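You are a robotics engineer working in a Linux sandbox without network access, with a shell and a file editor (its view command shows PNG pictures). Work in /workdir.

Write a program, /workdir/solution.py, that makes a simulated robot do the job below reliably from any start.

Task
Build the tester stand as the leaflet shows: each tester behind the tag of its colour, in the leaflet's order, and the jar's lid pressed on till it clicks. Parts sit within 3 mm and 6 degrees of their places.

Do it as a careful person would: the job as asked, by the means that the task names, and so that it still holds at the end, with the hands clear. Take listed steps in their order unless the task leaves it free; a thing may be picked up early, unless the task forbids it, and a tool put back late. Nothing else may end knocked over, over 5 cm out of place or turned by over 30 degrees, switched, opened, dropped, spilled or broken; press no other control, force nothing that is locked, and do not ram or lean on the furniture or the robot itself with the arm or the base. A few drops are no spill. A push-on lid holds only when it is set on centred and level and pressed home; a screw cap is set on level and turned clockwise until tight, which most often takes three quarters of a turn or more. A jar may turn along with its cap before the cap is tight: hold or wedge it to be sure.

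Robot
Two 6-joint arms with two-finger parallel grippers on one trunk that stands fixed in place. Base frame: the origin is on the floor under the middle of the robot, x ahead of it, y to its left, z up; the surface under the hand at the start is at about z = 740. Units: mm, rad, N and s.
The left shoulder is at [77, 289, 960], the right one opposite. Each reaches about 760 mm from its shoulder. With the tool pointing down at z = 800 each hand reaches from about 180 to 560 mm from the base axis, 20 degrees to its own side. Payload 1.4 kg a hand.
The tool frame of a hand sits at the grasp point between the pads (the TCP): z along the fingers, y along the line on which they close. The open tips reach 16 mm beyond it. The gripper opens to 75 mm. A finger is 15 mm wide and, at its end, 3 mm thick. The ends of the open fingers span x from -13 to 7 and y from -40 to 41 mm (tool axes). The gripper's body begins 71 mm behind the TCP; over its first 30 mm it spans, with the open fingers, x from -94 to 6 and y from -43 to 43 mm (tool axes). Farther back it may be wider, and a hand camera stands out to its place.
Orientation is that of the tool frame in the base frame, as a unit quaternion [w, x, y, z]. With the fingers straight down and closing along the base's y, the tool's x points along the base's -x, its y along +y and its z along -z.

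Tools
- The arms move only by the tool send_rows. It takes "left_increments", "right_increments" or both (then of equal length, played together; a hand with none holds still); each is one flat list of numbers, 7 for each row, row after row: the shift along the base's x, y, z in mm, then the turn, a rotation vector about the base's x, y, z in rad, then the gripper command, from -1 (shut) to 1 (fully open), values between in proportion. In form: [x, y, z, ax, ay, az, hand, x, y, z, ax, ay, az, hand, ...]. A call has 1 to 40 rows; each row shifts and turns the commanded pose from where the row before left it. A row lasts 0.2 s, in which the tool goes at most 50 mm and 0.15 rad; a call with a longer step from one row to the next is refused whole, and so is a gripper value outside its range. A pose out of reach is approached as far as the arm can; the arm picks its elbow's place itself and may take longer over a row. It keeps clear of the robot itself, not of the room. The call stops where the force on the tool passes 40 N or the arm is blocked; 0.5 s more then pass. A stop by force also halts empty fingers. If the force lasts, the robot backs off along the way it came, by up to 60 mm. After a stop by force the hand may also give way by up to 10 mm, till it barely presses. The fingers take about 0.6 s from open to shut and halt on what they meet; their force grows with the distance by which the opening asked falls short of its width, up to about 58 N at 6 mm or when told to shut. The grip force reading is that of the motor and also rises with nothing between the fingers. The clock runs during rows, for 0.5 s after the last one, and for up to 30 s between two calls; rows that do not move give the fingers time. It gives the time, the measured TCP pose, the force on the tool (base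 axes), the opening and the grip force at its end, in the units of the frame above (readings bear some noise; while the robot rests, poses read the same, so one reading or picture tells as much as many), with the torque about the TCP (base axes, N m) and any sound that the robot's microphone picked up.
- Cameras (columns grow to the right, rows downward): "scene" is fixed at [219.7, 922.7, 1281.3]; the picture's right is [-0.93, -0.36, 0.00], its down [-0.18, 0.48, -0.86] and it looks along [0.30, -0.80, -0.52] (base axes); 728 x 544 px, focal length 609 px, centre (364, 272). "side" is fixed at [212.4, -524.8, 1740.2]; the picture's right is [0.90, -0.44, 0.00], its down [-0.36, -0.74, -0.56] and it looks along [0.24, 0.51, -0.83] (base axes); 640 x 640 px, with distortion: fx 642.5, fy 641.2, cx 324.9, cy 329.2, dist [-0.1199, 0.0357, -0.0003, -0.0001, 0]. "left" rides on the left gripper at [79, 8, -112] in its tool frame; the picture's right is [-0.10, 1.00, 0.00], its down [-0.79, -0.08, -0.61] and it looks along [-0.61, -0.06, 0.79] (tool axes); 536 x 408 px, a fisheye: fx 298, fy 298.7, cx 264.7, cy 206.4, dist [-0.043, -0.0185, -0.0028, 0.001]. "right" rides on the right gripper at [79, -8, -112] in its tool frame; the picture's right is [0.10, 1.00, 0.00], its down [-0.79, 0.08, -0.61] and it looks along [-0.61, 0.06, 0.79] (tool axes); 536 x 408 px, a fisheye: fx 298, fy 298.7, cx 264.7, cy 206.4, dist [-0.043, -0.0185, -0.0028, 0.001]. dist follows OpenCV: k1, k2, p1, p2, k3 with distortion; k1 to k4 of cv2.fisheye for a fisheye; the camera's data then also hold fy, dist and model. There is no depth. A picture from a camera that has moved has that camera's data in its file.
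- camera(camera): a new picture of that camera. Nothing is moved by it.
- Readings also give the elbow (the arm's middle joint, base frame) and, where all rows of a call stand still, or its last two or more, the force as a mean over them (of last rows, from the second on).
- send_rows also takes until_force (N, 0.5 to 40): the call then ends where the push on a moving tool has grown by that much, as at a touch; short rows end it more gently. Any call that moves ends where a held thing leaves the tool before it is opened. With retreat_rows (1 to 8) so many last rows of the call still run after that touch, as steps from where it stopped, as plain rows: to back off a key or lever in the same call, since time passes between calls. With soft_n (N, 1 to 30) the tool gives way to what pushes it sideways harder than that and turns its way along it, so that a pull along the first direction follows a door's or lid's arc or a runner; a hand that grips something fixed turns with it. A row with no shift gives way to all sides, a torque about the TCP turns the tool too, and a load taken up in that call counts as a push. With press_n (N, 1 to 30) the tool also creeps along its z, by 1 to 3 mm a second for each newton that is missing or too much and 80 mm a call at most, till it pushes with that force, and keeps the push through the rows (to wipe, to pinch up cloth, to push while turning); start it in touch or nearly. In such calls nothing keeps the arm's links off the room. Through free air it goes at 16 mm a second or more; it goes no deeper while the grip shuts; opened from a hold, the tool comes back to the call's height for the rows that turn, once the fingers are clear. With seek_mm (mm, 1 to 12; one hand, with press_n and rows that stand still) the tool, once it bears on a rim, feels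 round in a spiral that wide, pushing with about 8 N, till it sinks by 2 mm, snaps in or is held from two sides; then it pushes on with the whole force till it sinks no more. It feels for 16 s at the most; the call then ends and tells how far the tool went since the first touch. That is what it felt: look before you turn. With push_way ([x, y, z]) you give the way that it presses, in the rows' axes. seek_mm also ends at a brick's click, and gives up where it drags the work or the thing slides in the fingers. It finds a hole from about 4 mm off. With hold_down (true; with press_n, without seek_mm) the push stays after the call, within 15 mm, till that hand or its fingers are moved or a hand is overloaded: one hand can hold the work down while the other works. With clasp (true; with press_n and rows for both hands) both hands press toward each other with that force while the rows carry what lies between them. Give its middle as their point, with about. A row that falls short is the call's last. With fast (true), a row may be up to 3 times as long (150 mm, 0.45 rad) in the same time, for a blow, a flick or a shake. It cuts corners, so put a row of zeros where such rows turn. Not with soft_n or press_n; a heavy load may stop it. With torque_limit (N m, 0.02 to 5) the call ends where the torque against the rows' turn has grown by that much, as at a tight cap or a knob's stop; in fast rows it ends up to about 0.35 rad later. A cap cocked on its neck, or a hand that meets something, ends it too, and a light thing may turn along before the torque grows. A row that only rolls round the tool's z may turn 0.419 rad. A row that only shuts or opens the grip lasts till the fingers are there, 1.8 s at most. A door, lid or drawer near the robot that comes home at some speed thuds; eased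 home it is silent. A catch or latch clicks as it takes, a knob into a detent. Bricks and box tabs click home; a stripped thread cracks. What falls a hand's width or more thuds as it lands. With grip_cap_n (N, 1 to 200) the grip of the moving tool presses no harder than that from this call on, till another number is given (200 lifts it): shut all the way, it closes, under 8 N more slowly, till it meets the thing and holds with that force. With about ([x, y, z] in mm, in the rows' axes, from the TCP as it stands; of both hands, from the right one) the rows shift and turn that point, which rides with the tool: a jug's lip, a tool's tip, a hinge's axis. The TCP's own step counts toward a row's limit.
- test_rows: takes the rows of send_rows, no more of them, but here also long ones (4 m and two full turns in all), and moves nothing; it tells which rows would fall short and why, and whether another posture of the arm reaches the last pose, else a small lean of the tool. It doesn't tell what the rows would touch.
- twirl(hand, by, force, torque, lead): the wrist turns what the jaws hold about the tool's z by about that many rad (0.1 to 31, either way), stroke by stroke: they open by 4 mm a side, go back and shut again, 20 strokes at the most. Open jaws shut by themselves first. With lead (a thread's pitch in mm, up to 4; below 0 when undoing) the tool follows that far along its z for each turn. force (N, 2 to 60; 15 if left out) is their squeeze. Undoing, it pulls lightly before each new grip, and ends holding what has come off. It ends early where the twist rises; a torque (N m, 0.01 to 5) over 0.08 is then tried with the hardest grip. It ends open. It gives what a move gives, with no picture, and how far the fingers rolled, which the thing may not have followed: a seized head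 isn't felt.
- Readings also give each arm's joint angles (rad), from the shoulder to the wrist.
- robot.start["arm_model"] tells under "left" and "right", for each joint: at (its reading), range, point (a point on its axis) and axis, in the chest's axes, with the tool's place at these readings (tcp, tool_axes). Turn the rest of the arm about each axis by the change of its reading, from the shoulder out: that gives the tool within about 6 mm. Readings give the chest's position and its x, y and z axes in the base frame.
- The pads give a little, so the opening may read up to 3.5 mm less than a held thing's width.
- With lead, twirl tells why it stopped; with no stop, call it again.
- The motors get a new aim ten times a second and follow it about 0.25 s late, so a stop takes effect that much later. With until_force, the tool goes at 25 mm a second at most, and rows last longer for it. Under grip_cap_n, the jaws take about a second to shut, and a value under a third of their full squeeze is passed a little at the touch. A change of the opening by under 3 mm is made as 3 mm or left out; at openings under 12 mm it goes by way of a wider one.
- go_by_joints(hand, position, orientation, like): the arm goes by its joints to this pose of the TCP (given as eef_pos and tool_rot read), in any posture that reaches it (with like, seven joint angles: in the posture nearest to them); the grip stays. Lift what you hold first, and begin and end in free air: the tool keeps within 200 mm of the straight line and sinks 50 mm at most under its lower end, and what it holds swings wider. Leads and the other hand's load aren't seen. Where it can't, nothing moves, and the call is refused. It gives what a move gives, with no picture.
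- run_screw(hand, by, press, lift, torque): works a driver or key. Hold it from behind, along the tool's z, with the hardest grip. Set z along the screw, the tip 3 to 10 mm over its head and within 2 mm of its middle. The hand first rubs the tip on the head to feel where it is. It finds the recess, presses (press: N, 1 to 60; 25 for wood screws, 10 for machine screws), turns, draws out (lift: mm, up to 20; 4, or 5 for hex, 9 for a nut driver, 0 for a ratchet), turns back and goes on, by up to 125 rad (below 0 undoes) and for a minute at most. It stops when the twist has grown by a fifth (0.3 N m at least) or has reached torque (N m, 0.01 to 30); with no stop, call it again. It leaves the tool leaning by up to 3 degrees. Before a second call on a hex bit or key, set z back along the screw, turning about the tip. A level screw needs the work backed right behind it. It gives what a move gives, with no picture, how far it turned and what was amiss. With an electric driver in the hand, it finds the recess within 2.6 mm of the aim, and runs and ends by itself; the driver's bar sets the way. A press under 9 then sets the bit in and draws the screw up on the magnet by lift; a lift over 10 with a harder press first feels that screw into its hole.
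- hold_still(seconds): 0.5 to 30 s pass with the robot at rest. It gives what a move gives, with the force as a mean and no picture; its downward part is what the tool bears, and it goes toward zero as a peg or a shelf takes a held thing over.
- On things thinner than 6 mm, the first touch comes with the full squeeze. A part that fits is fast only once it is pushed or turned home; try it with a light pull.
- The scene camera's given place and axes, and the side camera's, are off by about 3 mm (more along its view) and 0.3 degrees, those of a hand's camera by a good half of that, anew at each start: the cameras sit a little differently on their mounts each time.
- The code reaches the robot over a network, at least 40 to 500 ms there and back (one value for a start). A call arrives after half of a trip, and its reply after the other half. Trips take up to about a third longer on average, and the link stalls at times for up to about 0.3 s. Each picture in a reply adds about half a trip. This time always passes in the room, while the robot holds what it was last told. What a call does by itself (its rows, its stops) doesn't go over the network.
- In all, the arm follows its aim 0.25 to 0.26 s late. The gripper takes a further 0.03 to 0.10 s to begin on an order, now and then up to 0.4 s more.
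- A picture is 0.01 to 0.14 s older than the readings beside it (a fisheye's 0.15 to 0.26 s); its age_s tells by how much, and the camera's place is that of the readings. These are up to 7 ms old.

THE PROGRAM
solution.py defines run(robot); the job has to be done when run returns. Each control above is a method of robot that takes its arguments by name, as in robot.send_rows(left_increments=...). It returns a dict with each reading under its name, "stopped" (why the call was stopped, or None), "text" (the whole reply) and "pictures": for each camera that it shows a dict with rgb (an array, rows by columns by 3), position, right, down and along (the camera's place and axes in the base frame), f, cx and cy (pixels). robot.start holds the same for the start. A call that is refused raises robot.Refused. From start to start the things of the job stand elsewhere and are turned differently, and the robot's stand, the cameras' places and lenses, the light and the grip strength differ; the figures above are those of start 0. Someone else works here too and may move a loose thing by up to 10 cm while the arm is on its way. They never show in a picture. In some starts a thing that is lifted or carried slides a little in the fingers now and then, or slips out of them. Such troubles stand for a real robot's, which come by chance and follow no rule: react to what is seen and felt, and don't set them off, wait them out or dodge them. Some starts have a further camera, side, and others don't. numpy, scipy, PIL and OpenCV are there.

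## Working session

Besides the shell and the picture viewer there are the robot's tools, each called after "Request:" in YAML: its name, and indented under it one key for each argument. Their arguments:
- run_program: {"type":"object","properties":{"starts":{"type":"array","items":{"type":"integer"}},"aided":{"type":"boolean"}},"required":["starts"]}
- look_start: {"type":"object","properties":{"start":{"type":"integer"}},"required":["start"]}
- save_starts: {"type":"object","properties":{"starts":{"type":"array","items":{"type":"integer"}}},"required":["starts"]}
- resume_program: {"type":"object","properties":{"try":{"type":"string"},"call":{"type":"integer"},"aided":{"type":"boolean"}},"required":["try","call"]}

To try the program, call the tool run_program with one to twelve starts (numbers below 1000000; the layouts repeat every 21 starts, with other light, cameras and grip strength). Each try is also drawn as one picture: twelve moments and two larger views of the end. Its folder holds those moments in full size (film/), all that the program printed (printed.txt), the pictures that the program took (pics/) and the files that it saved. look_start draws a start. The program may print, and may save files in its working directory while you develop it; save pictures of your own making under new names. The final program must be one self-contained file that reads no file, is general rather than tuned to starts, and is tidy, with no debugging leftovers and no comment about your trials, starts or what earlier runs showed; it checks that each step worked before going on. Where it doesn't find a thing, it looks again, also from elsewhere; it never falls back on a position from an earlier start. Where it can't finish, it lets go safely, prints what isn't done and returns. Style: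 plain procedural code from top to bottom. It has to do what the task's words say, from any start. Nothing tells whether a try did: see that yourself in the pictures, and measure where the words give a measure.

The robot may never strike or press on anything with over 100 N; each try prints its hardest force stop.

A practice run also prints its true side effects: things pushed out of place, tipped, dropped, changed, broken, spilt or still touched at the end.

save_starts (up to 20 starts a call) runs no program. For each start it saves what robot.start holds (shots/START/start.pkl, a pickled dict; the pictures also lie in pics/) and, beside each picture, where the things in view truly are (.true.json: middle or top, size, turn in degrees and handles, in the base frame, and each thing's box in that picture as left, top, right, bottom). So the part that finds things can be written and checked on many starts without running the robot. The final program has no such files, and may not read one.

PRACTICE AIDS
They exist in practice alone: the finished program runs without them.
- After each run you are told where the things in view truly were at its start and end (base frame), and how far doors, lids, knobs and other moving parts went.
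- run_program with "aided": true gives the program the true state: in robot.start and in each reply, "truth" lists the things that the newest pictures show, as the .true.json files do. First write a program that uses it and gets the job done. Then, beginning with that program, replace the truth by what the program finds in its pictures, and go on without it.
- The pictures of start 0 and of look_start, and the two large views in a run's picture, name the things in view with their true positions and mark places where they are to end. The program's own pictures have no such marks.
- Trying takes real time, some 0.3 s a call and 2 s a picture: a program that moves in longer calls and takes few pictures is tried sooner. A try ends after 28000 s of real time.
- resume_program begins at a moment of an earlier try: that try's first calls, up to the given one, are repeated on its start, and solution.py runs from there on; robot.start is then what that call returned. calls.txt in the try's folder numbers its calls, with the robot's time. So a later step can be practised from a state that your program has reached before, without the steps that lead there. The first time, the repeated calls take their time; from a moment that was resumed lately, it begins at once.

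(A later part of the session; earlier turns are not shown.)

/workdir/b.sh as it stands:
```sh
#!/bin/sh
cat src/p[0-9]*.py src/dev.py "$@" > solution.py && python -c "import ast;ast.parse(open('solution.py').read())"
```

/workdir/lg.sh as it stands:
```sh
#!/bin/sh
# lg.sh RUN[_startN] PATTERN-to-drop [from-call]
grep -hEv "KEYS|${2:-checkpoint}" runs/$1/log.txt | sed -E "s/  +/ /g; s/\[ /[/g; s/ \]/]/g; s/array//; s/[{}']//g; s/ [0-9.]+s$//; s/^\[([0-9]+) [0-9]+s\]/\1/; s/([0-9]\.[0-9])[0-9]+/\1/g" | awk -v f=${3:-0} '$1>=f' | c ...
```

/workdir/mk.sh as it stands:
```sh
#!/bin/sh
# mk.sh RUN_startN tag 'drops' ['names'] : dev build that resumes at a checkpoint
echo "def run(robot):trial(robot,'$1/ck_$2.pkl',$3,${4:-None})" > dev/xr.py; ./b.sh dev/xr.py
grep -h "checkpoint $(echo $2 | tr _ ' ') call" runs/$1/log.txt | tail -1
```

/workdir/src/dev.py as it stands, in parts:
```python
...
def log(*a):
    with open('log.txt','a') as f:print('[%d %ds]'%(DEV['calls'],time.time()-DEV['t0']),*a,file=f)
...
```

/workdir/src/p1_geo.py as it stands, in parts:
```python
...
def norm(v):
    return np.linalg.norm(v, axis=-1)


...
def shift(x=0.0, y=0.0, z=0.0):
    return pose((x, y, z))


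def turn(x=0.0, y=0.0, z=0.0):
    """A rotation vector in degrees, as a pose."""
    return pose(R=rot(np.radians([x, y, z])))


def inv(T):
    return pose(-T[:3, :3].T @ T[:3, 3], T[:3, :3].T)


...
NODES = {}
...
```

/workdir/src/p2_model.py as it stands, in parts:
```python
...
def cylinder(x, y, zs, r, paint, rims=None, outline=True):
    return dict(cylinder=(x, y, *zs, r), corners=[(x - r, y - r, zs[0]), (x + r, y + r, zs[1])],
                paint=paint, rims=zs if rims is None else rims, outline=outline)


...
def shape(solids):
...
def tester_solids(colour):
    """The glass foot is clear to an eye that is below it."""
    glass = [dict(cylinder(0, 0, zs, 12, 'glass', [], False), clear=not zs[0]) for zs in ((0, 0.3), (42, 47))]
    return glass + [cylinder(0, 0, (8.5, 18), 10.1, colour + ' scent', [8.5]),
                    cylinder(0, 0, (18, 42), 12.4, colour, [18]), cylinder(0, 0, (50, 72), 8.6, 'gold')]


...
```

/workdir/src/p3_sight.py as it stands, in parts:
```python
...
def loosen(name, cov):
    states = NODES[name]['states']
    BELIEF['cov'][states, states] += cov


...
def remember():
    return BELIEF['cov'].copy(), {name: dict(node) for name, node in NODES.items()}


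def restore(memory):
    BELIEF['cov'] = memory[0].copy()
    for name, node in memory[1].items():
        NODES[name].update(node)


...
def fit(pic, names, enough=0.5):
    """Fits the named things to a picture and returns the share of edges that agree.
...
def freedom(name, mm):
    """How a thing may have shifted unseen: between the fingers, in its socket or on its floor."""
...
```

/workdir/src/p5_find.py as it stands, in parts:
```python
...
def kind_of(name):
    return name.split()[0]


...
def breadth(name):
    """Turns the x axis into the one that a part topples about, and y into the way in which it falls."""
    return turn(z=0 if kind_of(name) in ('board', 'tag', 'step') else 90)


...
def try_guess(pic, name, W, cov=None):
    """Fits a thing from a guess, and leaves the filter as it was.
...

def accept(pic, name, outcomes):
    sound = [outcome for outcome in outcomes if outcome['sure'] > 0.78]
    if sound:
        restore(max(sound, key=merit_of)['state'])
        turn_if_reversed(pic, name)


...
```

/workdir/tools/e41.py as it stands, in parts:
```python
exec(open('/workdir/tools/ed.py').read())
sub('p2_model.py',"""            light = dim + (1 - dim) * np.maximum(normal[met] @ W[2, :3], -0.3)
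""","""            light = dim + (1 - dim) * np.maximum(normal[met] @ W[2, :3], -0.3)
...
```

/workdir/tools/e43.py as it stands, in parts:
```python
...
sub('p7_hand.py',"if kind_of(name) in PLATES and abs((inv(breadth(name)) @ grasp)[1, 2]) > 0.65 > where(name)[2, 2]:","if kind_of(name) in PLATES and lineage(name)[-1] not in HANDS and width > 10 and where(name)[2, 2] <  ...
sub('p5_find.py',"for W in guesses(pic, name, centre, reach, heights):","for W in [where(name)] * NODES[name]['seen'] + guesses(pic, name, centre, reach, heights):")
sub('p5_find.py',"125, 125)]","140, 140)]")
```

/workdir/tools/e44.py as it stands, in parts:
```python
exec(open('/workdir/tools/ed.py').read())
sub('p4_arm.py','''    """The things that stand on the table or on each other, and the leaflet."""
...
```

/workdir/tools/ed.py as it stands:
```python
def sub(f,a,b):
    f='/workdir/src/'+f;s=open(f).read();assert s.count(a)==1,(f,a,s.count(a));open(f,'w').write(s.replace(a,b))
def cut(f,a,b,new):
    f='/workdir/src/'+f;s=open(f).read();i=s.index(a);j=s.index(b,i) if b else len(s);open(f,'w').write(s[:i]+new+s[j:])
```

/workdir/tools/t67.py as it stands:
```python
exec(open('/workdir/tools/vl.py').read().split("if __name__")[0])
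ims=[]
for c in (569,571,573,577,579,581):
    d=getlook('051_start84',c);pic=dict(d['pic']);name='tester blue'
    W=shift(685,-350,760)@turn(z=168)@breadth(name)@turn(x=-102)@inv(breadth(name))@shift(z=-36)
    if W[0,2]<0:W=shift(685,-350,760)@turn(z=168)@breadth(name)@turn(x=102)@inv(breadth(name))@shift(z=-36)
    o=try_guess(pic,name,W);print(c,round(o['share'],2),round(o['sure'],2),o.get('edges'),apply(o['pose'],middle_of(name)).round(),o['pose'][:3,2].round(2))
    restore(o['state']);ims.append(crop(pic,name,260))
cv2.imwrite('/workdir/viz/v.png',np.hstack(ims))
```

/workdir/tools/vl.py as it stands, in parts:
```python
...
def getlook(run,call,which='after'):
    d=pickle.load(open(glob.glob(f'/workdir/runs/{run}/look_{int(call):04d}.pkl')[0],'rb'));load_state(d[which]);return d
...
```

View /workdir/viz/v.png

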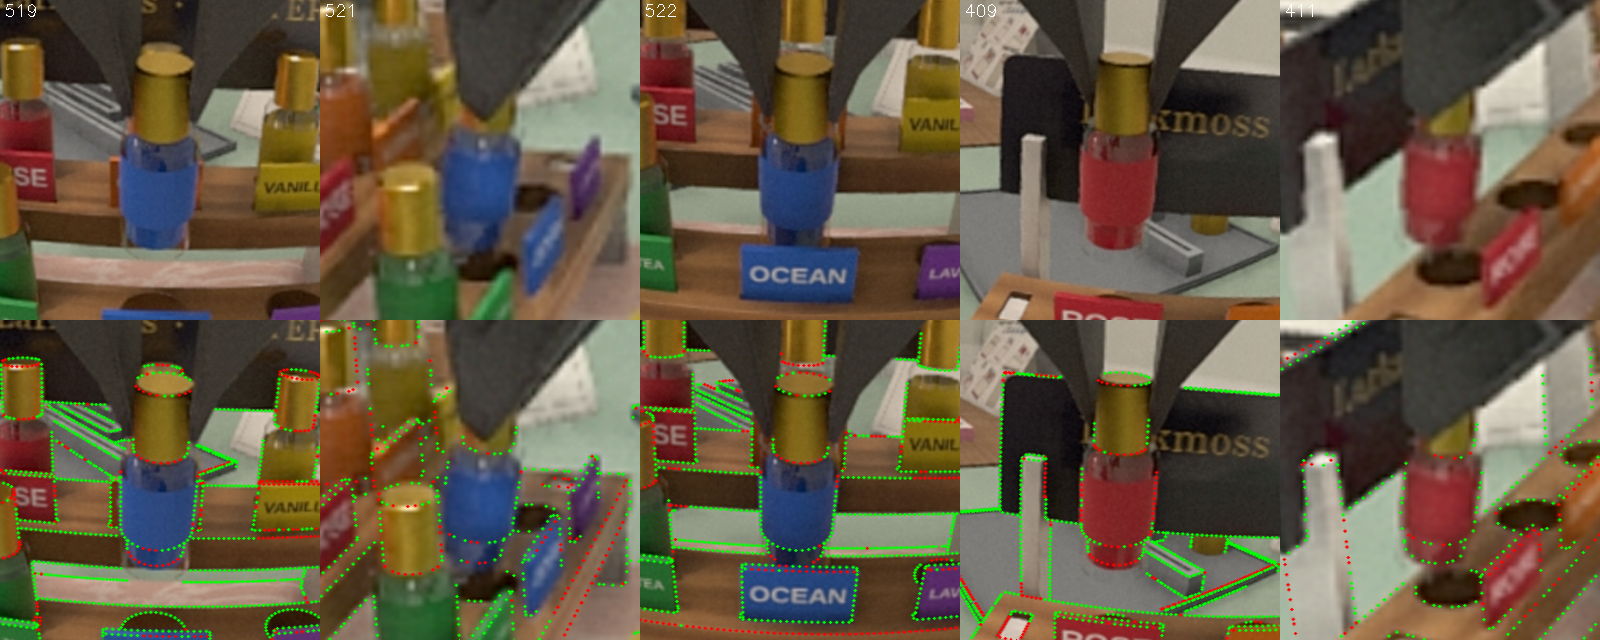

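```bash
cd /workdir && cat > tools/t68.py <<'EOF'
exec(open('/workdir/tools/vl.py').read().split("if __name__")[0])
import re
cases=[]
for run in sorted(glob.glob('/workdir/runs/051_start*'))[::2]:
    L=open(run+'/log.txt').read().split('\n');seen=set()
    for a,b in zip(L,L[1:]):
        m=re.match(r"\[(\d+).*look right .*'(tester \w+)': ([\d.]+)",a)
        if m and 'inhand' in b and m[2] not in seen:seen.add(m[2]);cases.append((run.split('/')[-1],int(m[1]),m[2]))
def mk(c,z):
    glass = [dict(cylinder(0, 0, zs, 12, 'glass', [], False), clear=not zs[0]) for zs in ((0, 0.3), (42, 47))]
    return shape(glass + [cylinder(0, 0, (z, 18), 10.1, c + ' scent', [z]),cylinder(0, 0, (18, 42), 12.4, c, [18]), cylinder(0, 0, (50, 72), 8.6, 'gold')])
Z=(2,3,4,5,6,7,8.5);R={}
for run,call,name in cases:
    d=getlook(run,call);pic=dict(d['pic']);mem=remember();o=[]
    for z in Z:
        restore(mem);NODES[name]['shape']=mk(name.split()[1],z);loosen(name,freedom(name,1.5));o.append(fit(pic,[name],0))
    R.setdefault(name,[]).append(o)
print(Z)
for n,v in R.items():print(n,np.mean(v,0).round(3))
print('all',np.mean(sum(R.values(),[]),0).round(3))
for c in (569,571,573,577,579,581):
    d=getlook('051_start84',c);pic=dict(d['pic']);name='tester blue';o=[]
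    W=shift(685,-350,760)@turn(z=168)@breadth(name)@turn(x=108)@inv(breadth(name))@shift(z=-36)
    if W[0,2]<0:W=shift(685,-350,760)@turn(z=168)@breadth(name)@turn(x=-108)@inv(breadth(name))@shift(z=-36)
    for z in Z:NODES[name]['shape']=mk('blue',z);o.append(try_guess(pic,name,W)['share'])
    print(c,np.round(o,2))
EOF
python tools/t68.py | grep -v guess
```

```text
(2, 3, 4, 5, 6, 7, 8.5)
tester red [0.74 0.69 0.7  0.77 0.83 0.86 0.8 ]
tester orange [0.81 0.8  0.81 0.79 0.83 0.86 0.83]
tester yellow [0.71 0.74 0.79 0.85 0.86 0.87 0.81]
tester green [0.81 0.82 0.83 0.83 0.83 0.82 0.77]
tester blue [0.8  0.81 0.86 0.91 0.92 0.93 0.9 ]
tester purple [0.83 0.84 0.89 0.88 0.88 0.86 0.85]
all [0.78 0.78 0.81 0.84 0.85 0.86 0.82]
569 [0.58 0.52 0.41 0.67 0.68 0.61 0.62]
571 [0.69 0.73 0.74 0.66 0.68 0.7  0.64]
573 [0.28 0.16 0.47 0.64 0.49 0.63 0.51]
577 [0.65 0.69 0.66 0.73 0.71 0.7  0.76]
579 [0.5  0.55 0.52 0.59 0.66 0.65 0.7 ]
581 [0.69 0.66 0.68 0.64 0.67 0.64 0.68]
```

```bash
cd /workdir && python - <<'EOF'
exec(open('/workdir/tools/ed.py').read())
sub('p2_model.py',"(8.5, 18), 10.1, colour + ' scent', [8.5])","(6.5, 18), 10.1, colour + ' scent', [6.5])")
EOF
./b.sh; sed -i 's/102/108/g' tools/t67.py; python tools/t67.py | grep -v guess
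```

```text
569 0.57 0.47 41 [ 683. -352.  760.] [ 0.94 -0.2  -0.29]
571 0.68 0.68 61 [ 682. -353.  762.] [ 0.92 -0.17 -0.34]
573 0.56 0.56 54 [ 681. -352.  762.] [ 0.94 -0.19 -0.29]
577 0.7 0.7 59 [ 685. -353.  759.] [ 0.92 -0.19 -0.34]
579 0.66 0.62 47 [ 683. -350.  760.] [ 0.92 -0.23 -0.31]
581 0.64 0.53 41 [ 683. -352.  761.] [ 0.92 -0.18 -0.34]
```

View /workdir/viz/v.png

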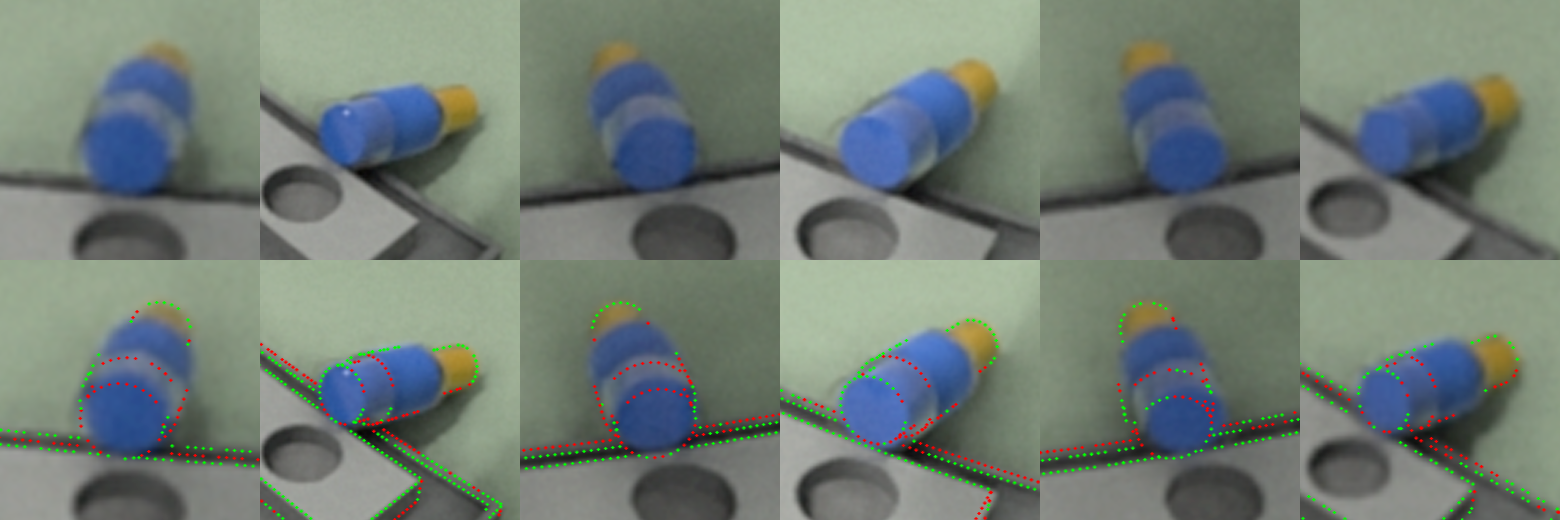

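```bash
cd /workdir && python - <<'EOF'
import re,glob,numpy as np,collections
F=[];T=[];n=0
for f in sorted(glob.glob('/workdir/runs/0[3-5][0-9]_start*/log.txt')):
    L=open(f).read().split('\n');G=[];prev=None;second=False
    for i,l in enumerate(L):
        m=re.match(r'\[(\d+) (\d+)s\] look (\w+)',l)
        if m:t=int(m[2]);second=None
        m=re.match(r'\[(\d+) (\d+)s\]\s+guess (.*?) \[(.*?)\] (\S+) (\S+) (\S+) (\d+) (\d+)',l)
        if m:
            if second is None:second=int(m[2])-t<=1
            if second:G.append((m[3],np.array(m[4].split(),float),float(m[7])*min(1,int(m[8])/max(.65*int(m[9]),28)),m[1]))
        m=re.match(r'\[(\d+) \d+s\] REFOUND (.*?) (True|False) \[(.*?)\]',l)
        if m:
            p=np.array(m[4].split(),float)
            if m[3]=='True':
                n+=1
                for g in G:
                    if g[0]==m[2]:(F if np.linalg.norm(g[1]-p)>30 else T).append((f.split('/')[-2],g[3],g[0],round(g[2],2),int(np.linalg.norm(g[1]-p))))
            else:print('not found',f.split('/')[-2],m[2])
            G=[]
print(n,len(T),len(F));print([x for x in F if x[3]>.55])
print(np.histogram([x[3] for x in T if 'tester' in x[2]],[-1,0,.4,.5,.6,.7,.78,1])[0])
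EOF
```

```text
not found 030_start24 step 1
not found 034_start24 tester red
not found 051_start84 tester blue
59 557 236
[('031_start24', '171', 'step 1', 0.59, 38), ('031_start24', '173', 'step 1', 0.69, 37), ('031_start24', '187', 'step 1', 0.67, 112), ('031_start24', '187', 'step 1', 0.74, 110), ('031_start24', '194', 'step 1', 0.59, 40), ('031_start24', '201', 'step 1', 0.71, 44), ('031_start24', '212', 'step 1', 0.74, 42), ('031_start24', '226', 'step 1', 0.67, 40), ('032_start24', '292', 'board', 0.95, 41), ('032_start24', '292', 'board', 0.95, 41), ('032_start24', '292', 'board', 0.95, 41), ('032_start24', '292', 'board', 0.91, 41), ('032_start24', '292', 'board', 0.89, 41), ('032_start24', '292', 'board', 0.89, 41), ('032_start24', '292', 'board', 0.83, 39), ('032_start24', '292', 'board', 0.81, 54), ('032_start24', '292', 'board', 0.66, 75), ('032_start24', '292', 'board', 0.62, 92), ('033_start24', '292', 'board', 0.59, 37), ('033_start24', '292', 'board', 0.64, 69), ('033_start24', '292', 'board', 0.6, 54), ('034_start24', '464', 'tag green', 0.63, 191), ('034_start24', '466', 'tag green', 0.7, 43), ('036_start28', '232', 'step 2', 0.77, 56), ('036_start36', '5', 'jar', 0.92, 47), ('036_start6', '50', 'plinth', 0.96, 110), ('036_start6', '52', 'plinth', 0.76, 110), ('036_start6', '54', 'plinth', 0.76, 110), ('038_start44', '186', 'step 1', 0.7, 32), ('038_start44', '198', 'step 1', 0.68, 31), ('038_start44', '198', 'step 1', 0.62, 30), ('038_start44', '203', 'step 1', 0.59, 37), ('038_start44', '203', 'step 1', 0.62, 34), ('038_start44', '203', 'step 1', 0.6, 34), ('038_start44', '211', 'step 1', 0.6, 45), ('038_start44', '215', 'step 1', 0.7, 32), ('042_start52', '185', 'board', 0.65, 37), ('042_start52', '185', 'board', 0.66, 40), ('042_start52', '185', 'board',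 0.71, 67), ('042_start52', '193', 'board', 0.61, 47), ('042_start60', '6', 'plinth', 0.85, 68), ('042_start60', '6', 'plinth', 0.85, 66), ('042_start60', '6', 'plinth', 0.85, 66), ('042_start62', '10', 'lid', 0.67, 178), ('042_start62', '13', 'lid', 0.99, 178), ('047_start67', '20', 'plinth', 0.96, 242), ('047_start67', '20', 'plinth', 0.59, 237), ('047_start67', '44', 'plinth', 0.93, 84), ('047_start67', '47', 'plinth', 0.94, 84), ('047_start67', '57', 'plinth', 0.93, 55), ('047_start70', '716', 'cup', 0.87, 30), ('047_start70', '723', 'cup', 0.74, 30), ('047_start70', '723', 'cup', 0.75, 30), ('047_start70', '727', 'cup', 0.91, 30), ('047_start70', '727', 'cup', 0.92, 30), ('047_start70', '735', 'cup', 0.91, 30), ('047_start70', '739', 'cup', 0.81, 30), ('047_start70', '739', 'cup', 0.8, 30), ('047_start70', '739', 'cup', 0.81, 30), ('047_start73', '608', 'cup', 0.77, 37), ('047_start73', '608', 'cup', 0.77, 30), ('047_start73', '612', 'cup', 0.78, 35), ('047_start73', '616', 'cup', 0.79, 34), ('047_start73', '616', 'cup', 0.78, 34), ('047_start73', '619', 'cup', 0.82, 30), ('047_start73', '623', 'cup', 0.81, 32), ('047_start73', '623', 'cup', 0.8, 30), ('047_start73', '627', 'cup', 0.79, 33), ('047_start73', '627', 'cup', 0.8, 35), ('047_start73', '631', 'cup', 0.8, 34), ('047_start73', '635', 'cup', 0.8, 33), ('047_start73', '635', 'cup', 0.81, 34), ('047_start73', '635', 'cup', 0.81, 30)]
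[0 0 0 0 0 0 1]
```

```bash
cd /workdir && python - <<'EOF'
exec(open('/workdir/tools/ed.py').read())
sub('p5_find.py',"""def accept(pic, name, outcomes):
    sound = [outcome for outcome in outcomes if outcome['sure'] > 0.78]
""","""def accept(pic, name, outcomes):
    \"\"\"Keeps the best find that is sure enough. Less is asked of a tester: its glass hides edges, its colour tells.\"\"\"
    sound = [outcome for outcome in outcomes if outcome['sure'] > (0.66 if kind_of(name) == 'tester' else 0.78)]
""")
import pickle
d=pickle.load(open('/workdir/runs/051_start84/look_0566.pkl','rb'));pickle.dump(d['before'],open('/workdir/runs/051_start84/ck_565.pkl','wb'));print(d['before']['calls'])
EOF
./mk.sh 051_start84 565 '{}' "['tester blue','tester purple']"
```

```text
565
```

Request:
resume_program:
  try: "051_start84"
  call: 565

```text
start 84: the program ran to its end; ended at 1370 s after 112 calls; force stops 0; side effects: none; picture: runs/053_start84/film.png
truly, at the start (base frame, mm): pink stone plinth middle [520.0, 94.0, 750.0], turned 31.0 degrees; stepped side middle [619.0, 451.0, 825.0], turned 4.0 degrees; stepped side middle [662.0, 454.0, 825.0], turned 4.0 degrees; wooden step middle [320.0, 409.0, 748.0], turned -101.0 degrees; wooden step middle [516.0, 389.0, 754.0], turned -86.0 degrees; name board middle [578.0, 393.0, 778.0], turned -86.0 degrees; red scent tag middle [475.0, -191.0, 763.0], turned -95.0 degrees; red tester middle [583.0, -270.0, 784.0], turned -95.0 degrees; orange scent tag middle [463.0, -331.0, 763.0], turned -95.0 degrees; orange tester middle [649.0, -206.0, 784.0], turned -95.0 degrees; yellow scent tag middle [435.0, -188.0, 763.0], turned -95.0 degrees; yellow tester middle [643.0, -275.0, 784.0], turned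 -95.0 degrees; green scent tag middle [469.0, -261.0, 763.0], turned -95.0 degrees; green tester middle [577.0, -340.0, 784.0], turned -95.0 degrees; blue scent tag middle [424.0, -327.0, 763.0], turned -95.0 degrees; blue tester middle [637.0, -345.0, 784.0], turned -95.0 degrees
truly, at the end (base frame, mm): pink stone plinth middle [403.0, 63.0, 750.0], turned -39.0 degrees; stepped side middle [494.0, 25.0, 825.0], turned -39.0 degrees; stepped side middle [346.0, 144.0, 825.0], turned -39.0 degrees; wooden step middle [398.0, 57.0, 798.0], turned -39.0 degrees; wooden step middle [430.0, 96.0, 832.0], turned -39.0 degrees; name board middle [451.0, 124.0, 905.0], turned -39.0 degrees; red scent tag middle [375.0, 120.0, 846.0], turned -39.0 degrees; red tester middle [389.0, 138.0, 864.0], turned -46.0 degrees; orange scent tag middle [420.0, 84.0, 846.0], turned -39.0 degrees; orange tester middle [435.0, 102.0, 864.0], turned -56.0 degrees; yellow scent tag middle [465.0, 48.0, 846.0], turned -39.0 degrees; yellow tester middle [480.0, 66.0, 864.0], turned -44.0 degrees; green scent tag middle [343.0, 80.0, 812.0], turned -39.0 degrees; green tester middle [357.0, 98.0, 830.0], turned -33.0 degrees; blue scent tag middle [388.0, 44.0, 812.0], turned -38.0 degrees; blue tester middle [402.0, 62.0, 830.0], turned -33.0 degrees
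Trying again, as the tester blue is not where it was.
built tester blue
built tester purple
```

```bash
cd /workdir && ./lg.sh 053_start84 "guess|checkpoint|inhand" | cut -c1-150 | head -60
```

```text
565 ease 10.0
565 PICK right tester blue [0.0 -3. 73.5] 30.0 18 0.0
567 look right right tray: 0.8, tester blue: 0.1
567 TROUBLE the tester blue is not where it was
567 watch right 0.1 [516.0 -329.0 944.2 6.1 149.8 -1.6] 2
570 look right right tray: 0.9
571 look scene left tray: 0.9, plinth: 0.9, right tray: 0.9
572 look side plinth: 0.6, right tray: 0.7, left tray: 0.9
572 watch right 0.5 [606.7 -364.2 909.3 -19.6 148.8 5.2] 2
574 look right right tray: 0.8
574 REFOUND tester blue True [682. -353. 763.] 109.0 171.0 None
574 ease -100.0
574 rescue -16.1
575 PICK right tester blue [-5.3 -0.0 14.7] 135.0 25 0.0
578 look right right tray: 0.7, tester blue: 0.5
582 look right right tray: 0.8, tester blue: 0.5
585 over tester blue -1.0
588 look right right tray: 0.8, tester blue: 0.4
589 shut [1.1 -0.2 -0.8 -0.5 -4.9 0.0] 23.9
591 meeting [6, 6, -13, 4, 7, 7, 7, 6, 6, 5, -1, -1, 6, 7, 7, 7, 5, 4, -3, -1, 2, 5, 5, 5]
591 HAND OVER right [411.9 -132.5 1025.5 -62.7 27.1 60.9] [0. 3. 73.5 116.4 116.4 -20.5]
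593 look right plinth: 0.7, tester blue: 0.8
595 look left right tray: 0.9, plinth: 0.9, tester blue: 0.9
598 look left right tray: 0.8, tester blue: 0.9
599 over tester blue 0.2
601 look left right tray: 0.8, tester blue: 1.0
602 shut [-0.2 0.5 0.8 0.2 0.2 0.2] 17.3
606 look right plinth: 0.7, tester blue: 0.8
607 SET DOWN left [354.6 -93.7 740. 0. 0. 35.]
609 look left plinth: 0.7, right tray: 0.7, tester blue: 0.8
617 PICK right tester blue [-3. 0.0 73.5] 20.0 18 0.0
619 look right plinth: 0.8, right tray: 0.6, tester blue: 0.9
622 look right plinth: 0.8, right tray: 0.6, tester blue: 0.9
625 over tester blue 0.1
627 look right plinth: 0.9, right tray: 0.6, tester blue: 0.9
628 shut [1.6 -0.9 1.5 -0.0 0.6 0.1] 17.3
631 watch left 1.0 [241.7 99.0 972.7 16.9 134.1 -7.0] 2
635 look right plinth: 0.8, left tray: 0.9, tester blue: 0.9
637 look left plinth: 0.8, right tray: 0.8, left tray: 0.9, tester blue: 0.8
638 look right plinth: 0.8, left tray: 0.9, tester blue: 0.8
641 aimed [0.5 4.4 2.2 0.5 0.0 0.0]
642 pressed [0.3 -1.7 -0.4 -0.5 0.2 0.1] -0.3
644 relaxed [1.5 -0.7 0.3 -0.0 0.1 -0.]
647 look left plinth: 0.8, right tray: 0.8, left tray: 0.9, tester blue: 0.7
648 look right plinth: 0.8, left tray: 0.9, tester blue: 0.8
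648 DONE tester blue [0.1 -0.0 -0. -0.4 0.0 -86.6] lean 0.0 None
648 ease 10.0
648 PICK right tester purple [0.7 -2.8 73.5] 30.0 18 0.0
650 look right right tray: 0.8, plinth: 0.3, left tray: 0.9, tester purple: 0.8
653 look right right tray: 0.9, plinth: 0.3, left tray: 1.0, tester purple: 0.8
656 over tester purple 0.1
658 look right right tray: 0.9, tester purple: 0.9
660 shut [1.3 0.9 0.3 -0.0 0.4 -0.0] 16.9
662 watch left 0.4 None 0
664 look right plinth: 0.8, left tray: 0.9, tester purple: 0.9
666 look left plinth: 0.8, right tray: 0.8, left tray: 0.9, tester purple: 0.8
667 look right plinth: 0.8, left tray: 0.9, tester purple: 0.8
670 aimed [2.0 0.7 -0.4 0.2 -0.1 -0.0]
671 pressed [-0.1 -2.2 -0.5 -0.4 -0.1 0.3] -0.5
673 relaxed [0.5 -1.3 0.7 -0.1 -0.0 0.3]
```

```bash
cd /workdir && cp -r src bak/src_k && python tools/rel.py | tail -5; cp solution.py bak/rel_2.py; ./b.sh; rm -rf runs/03[0-6]*/look_* ; df -h /workdir | tail -1
```

```text
unused []
fit_shifted shadows {'slide'}
2366 lines; long: []
/dev/vda        252G   26G   56G  32% /
```

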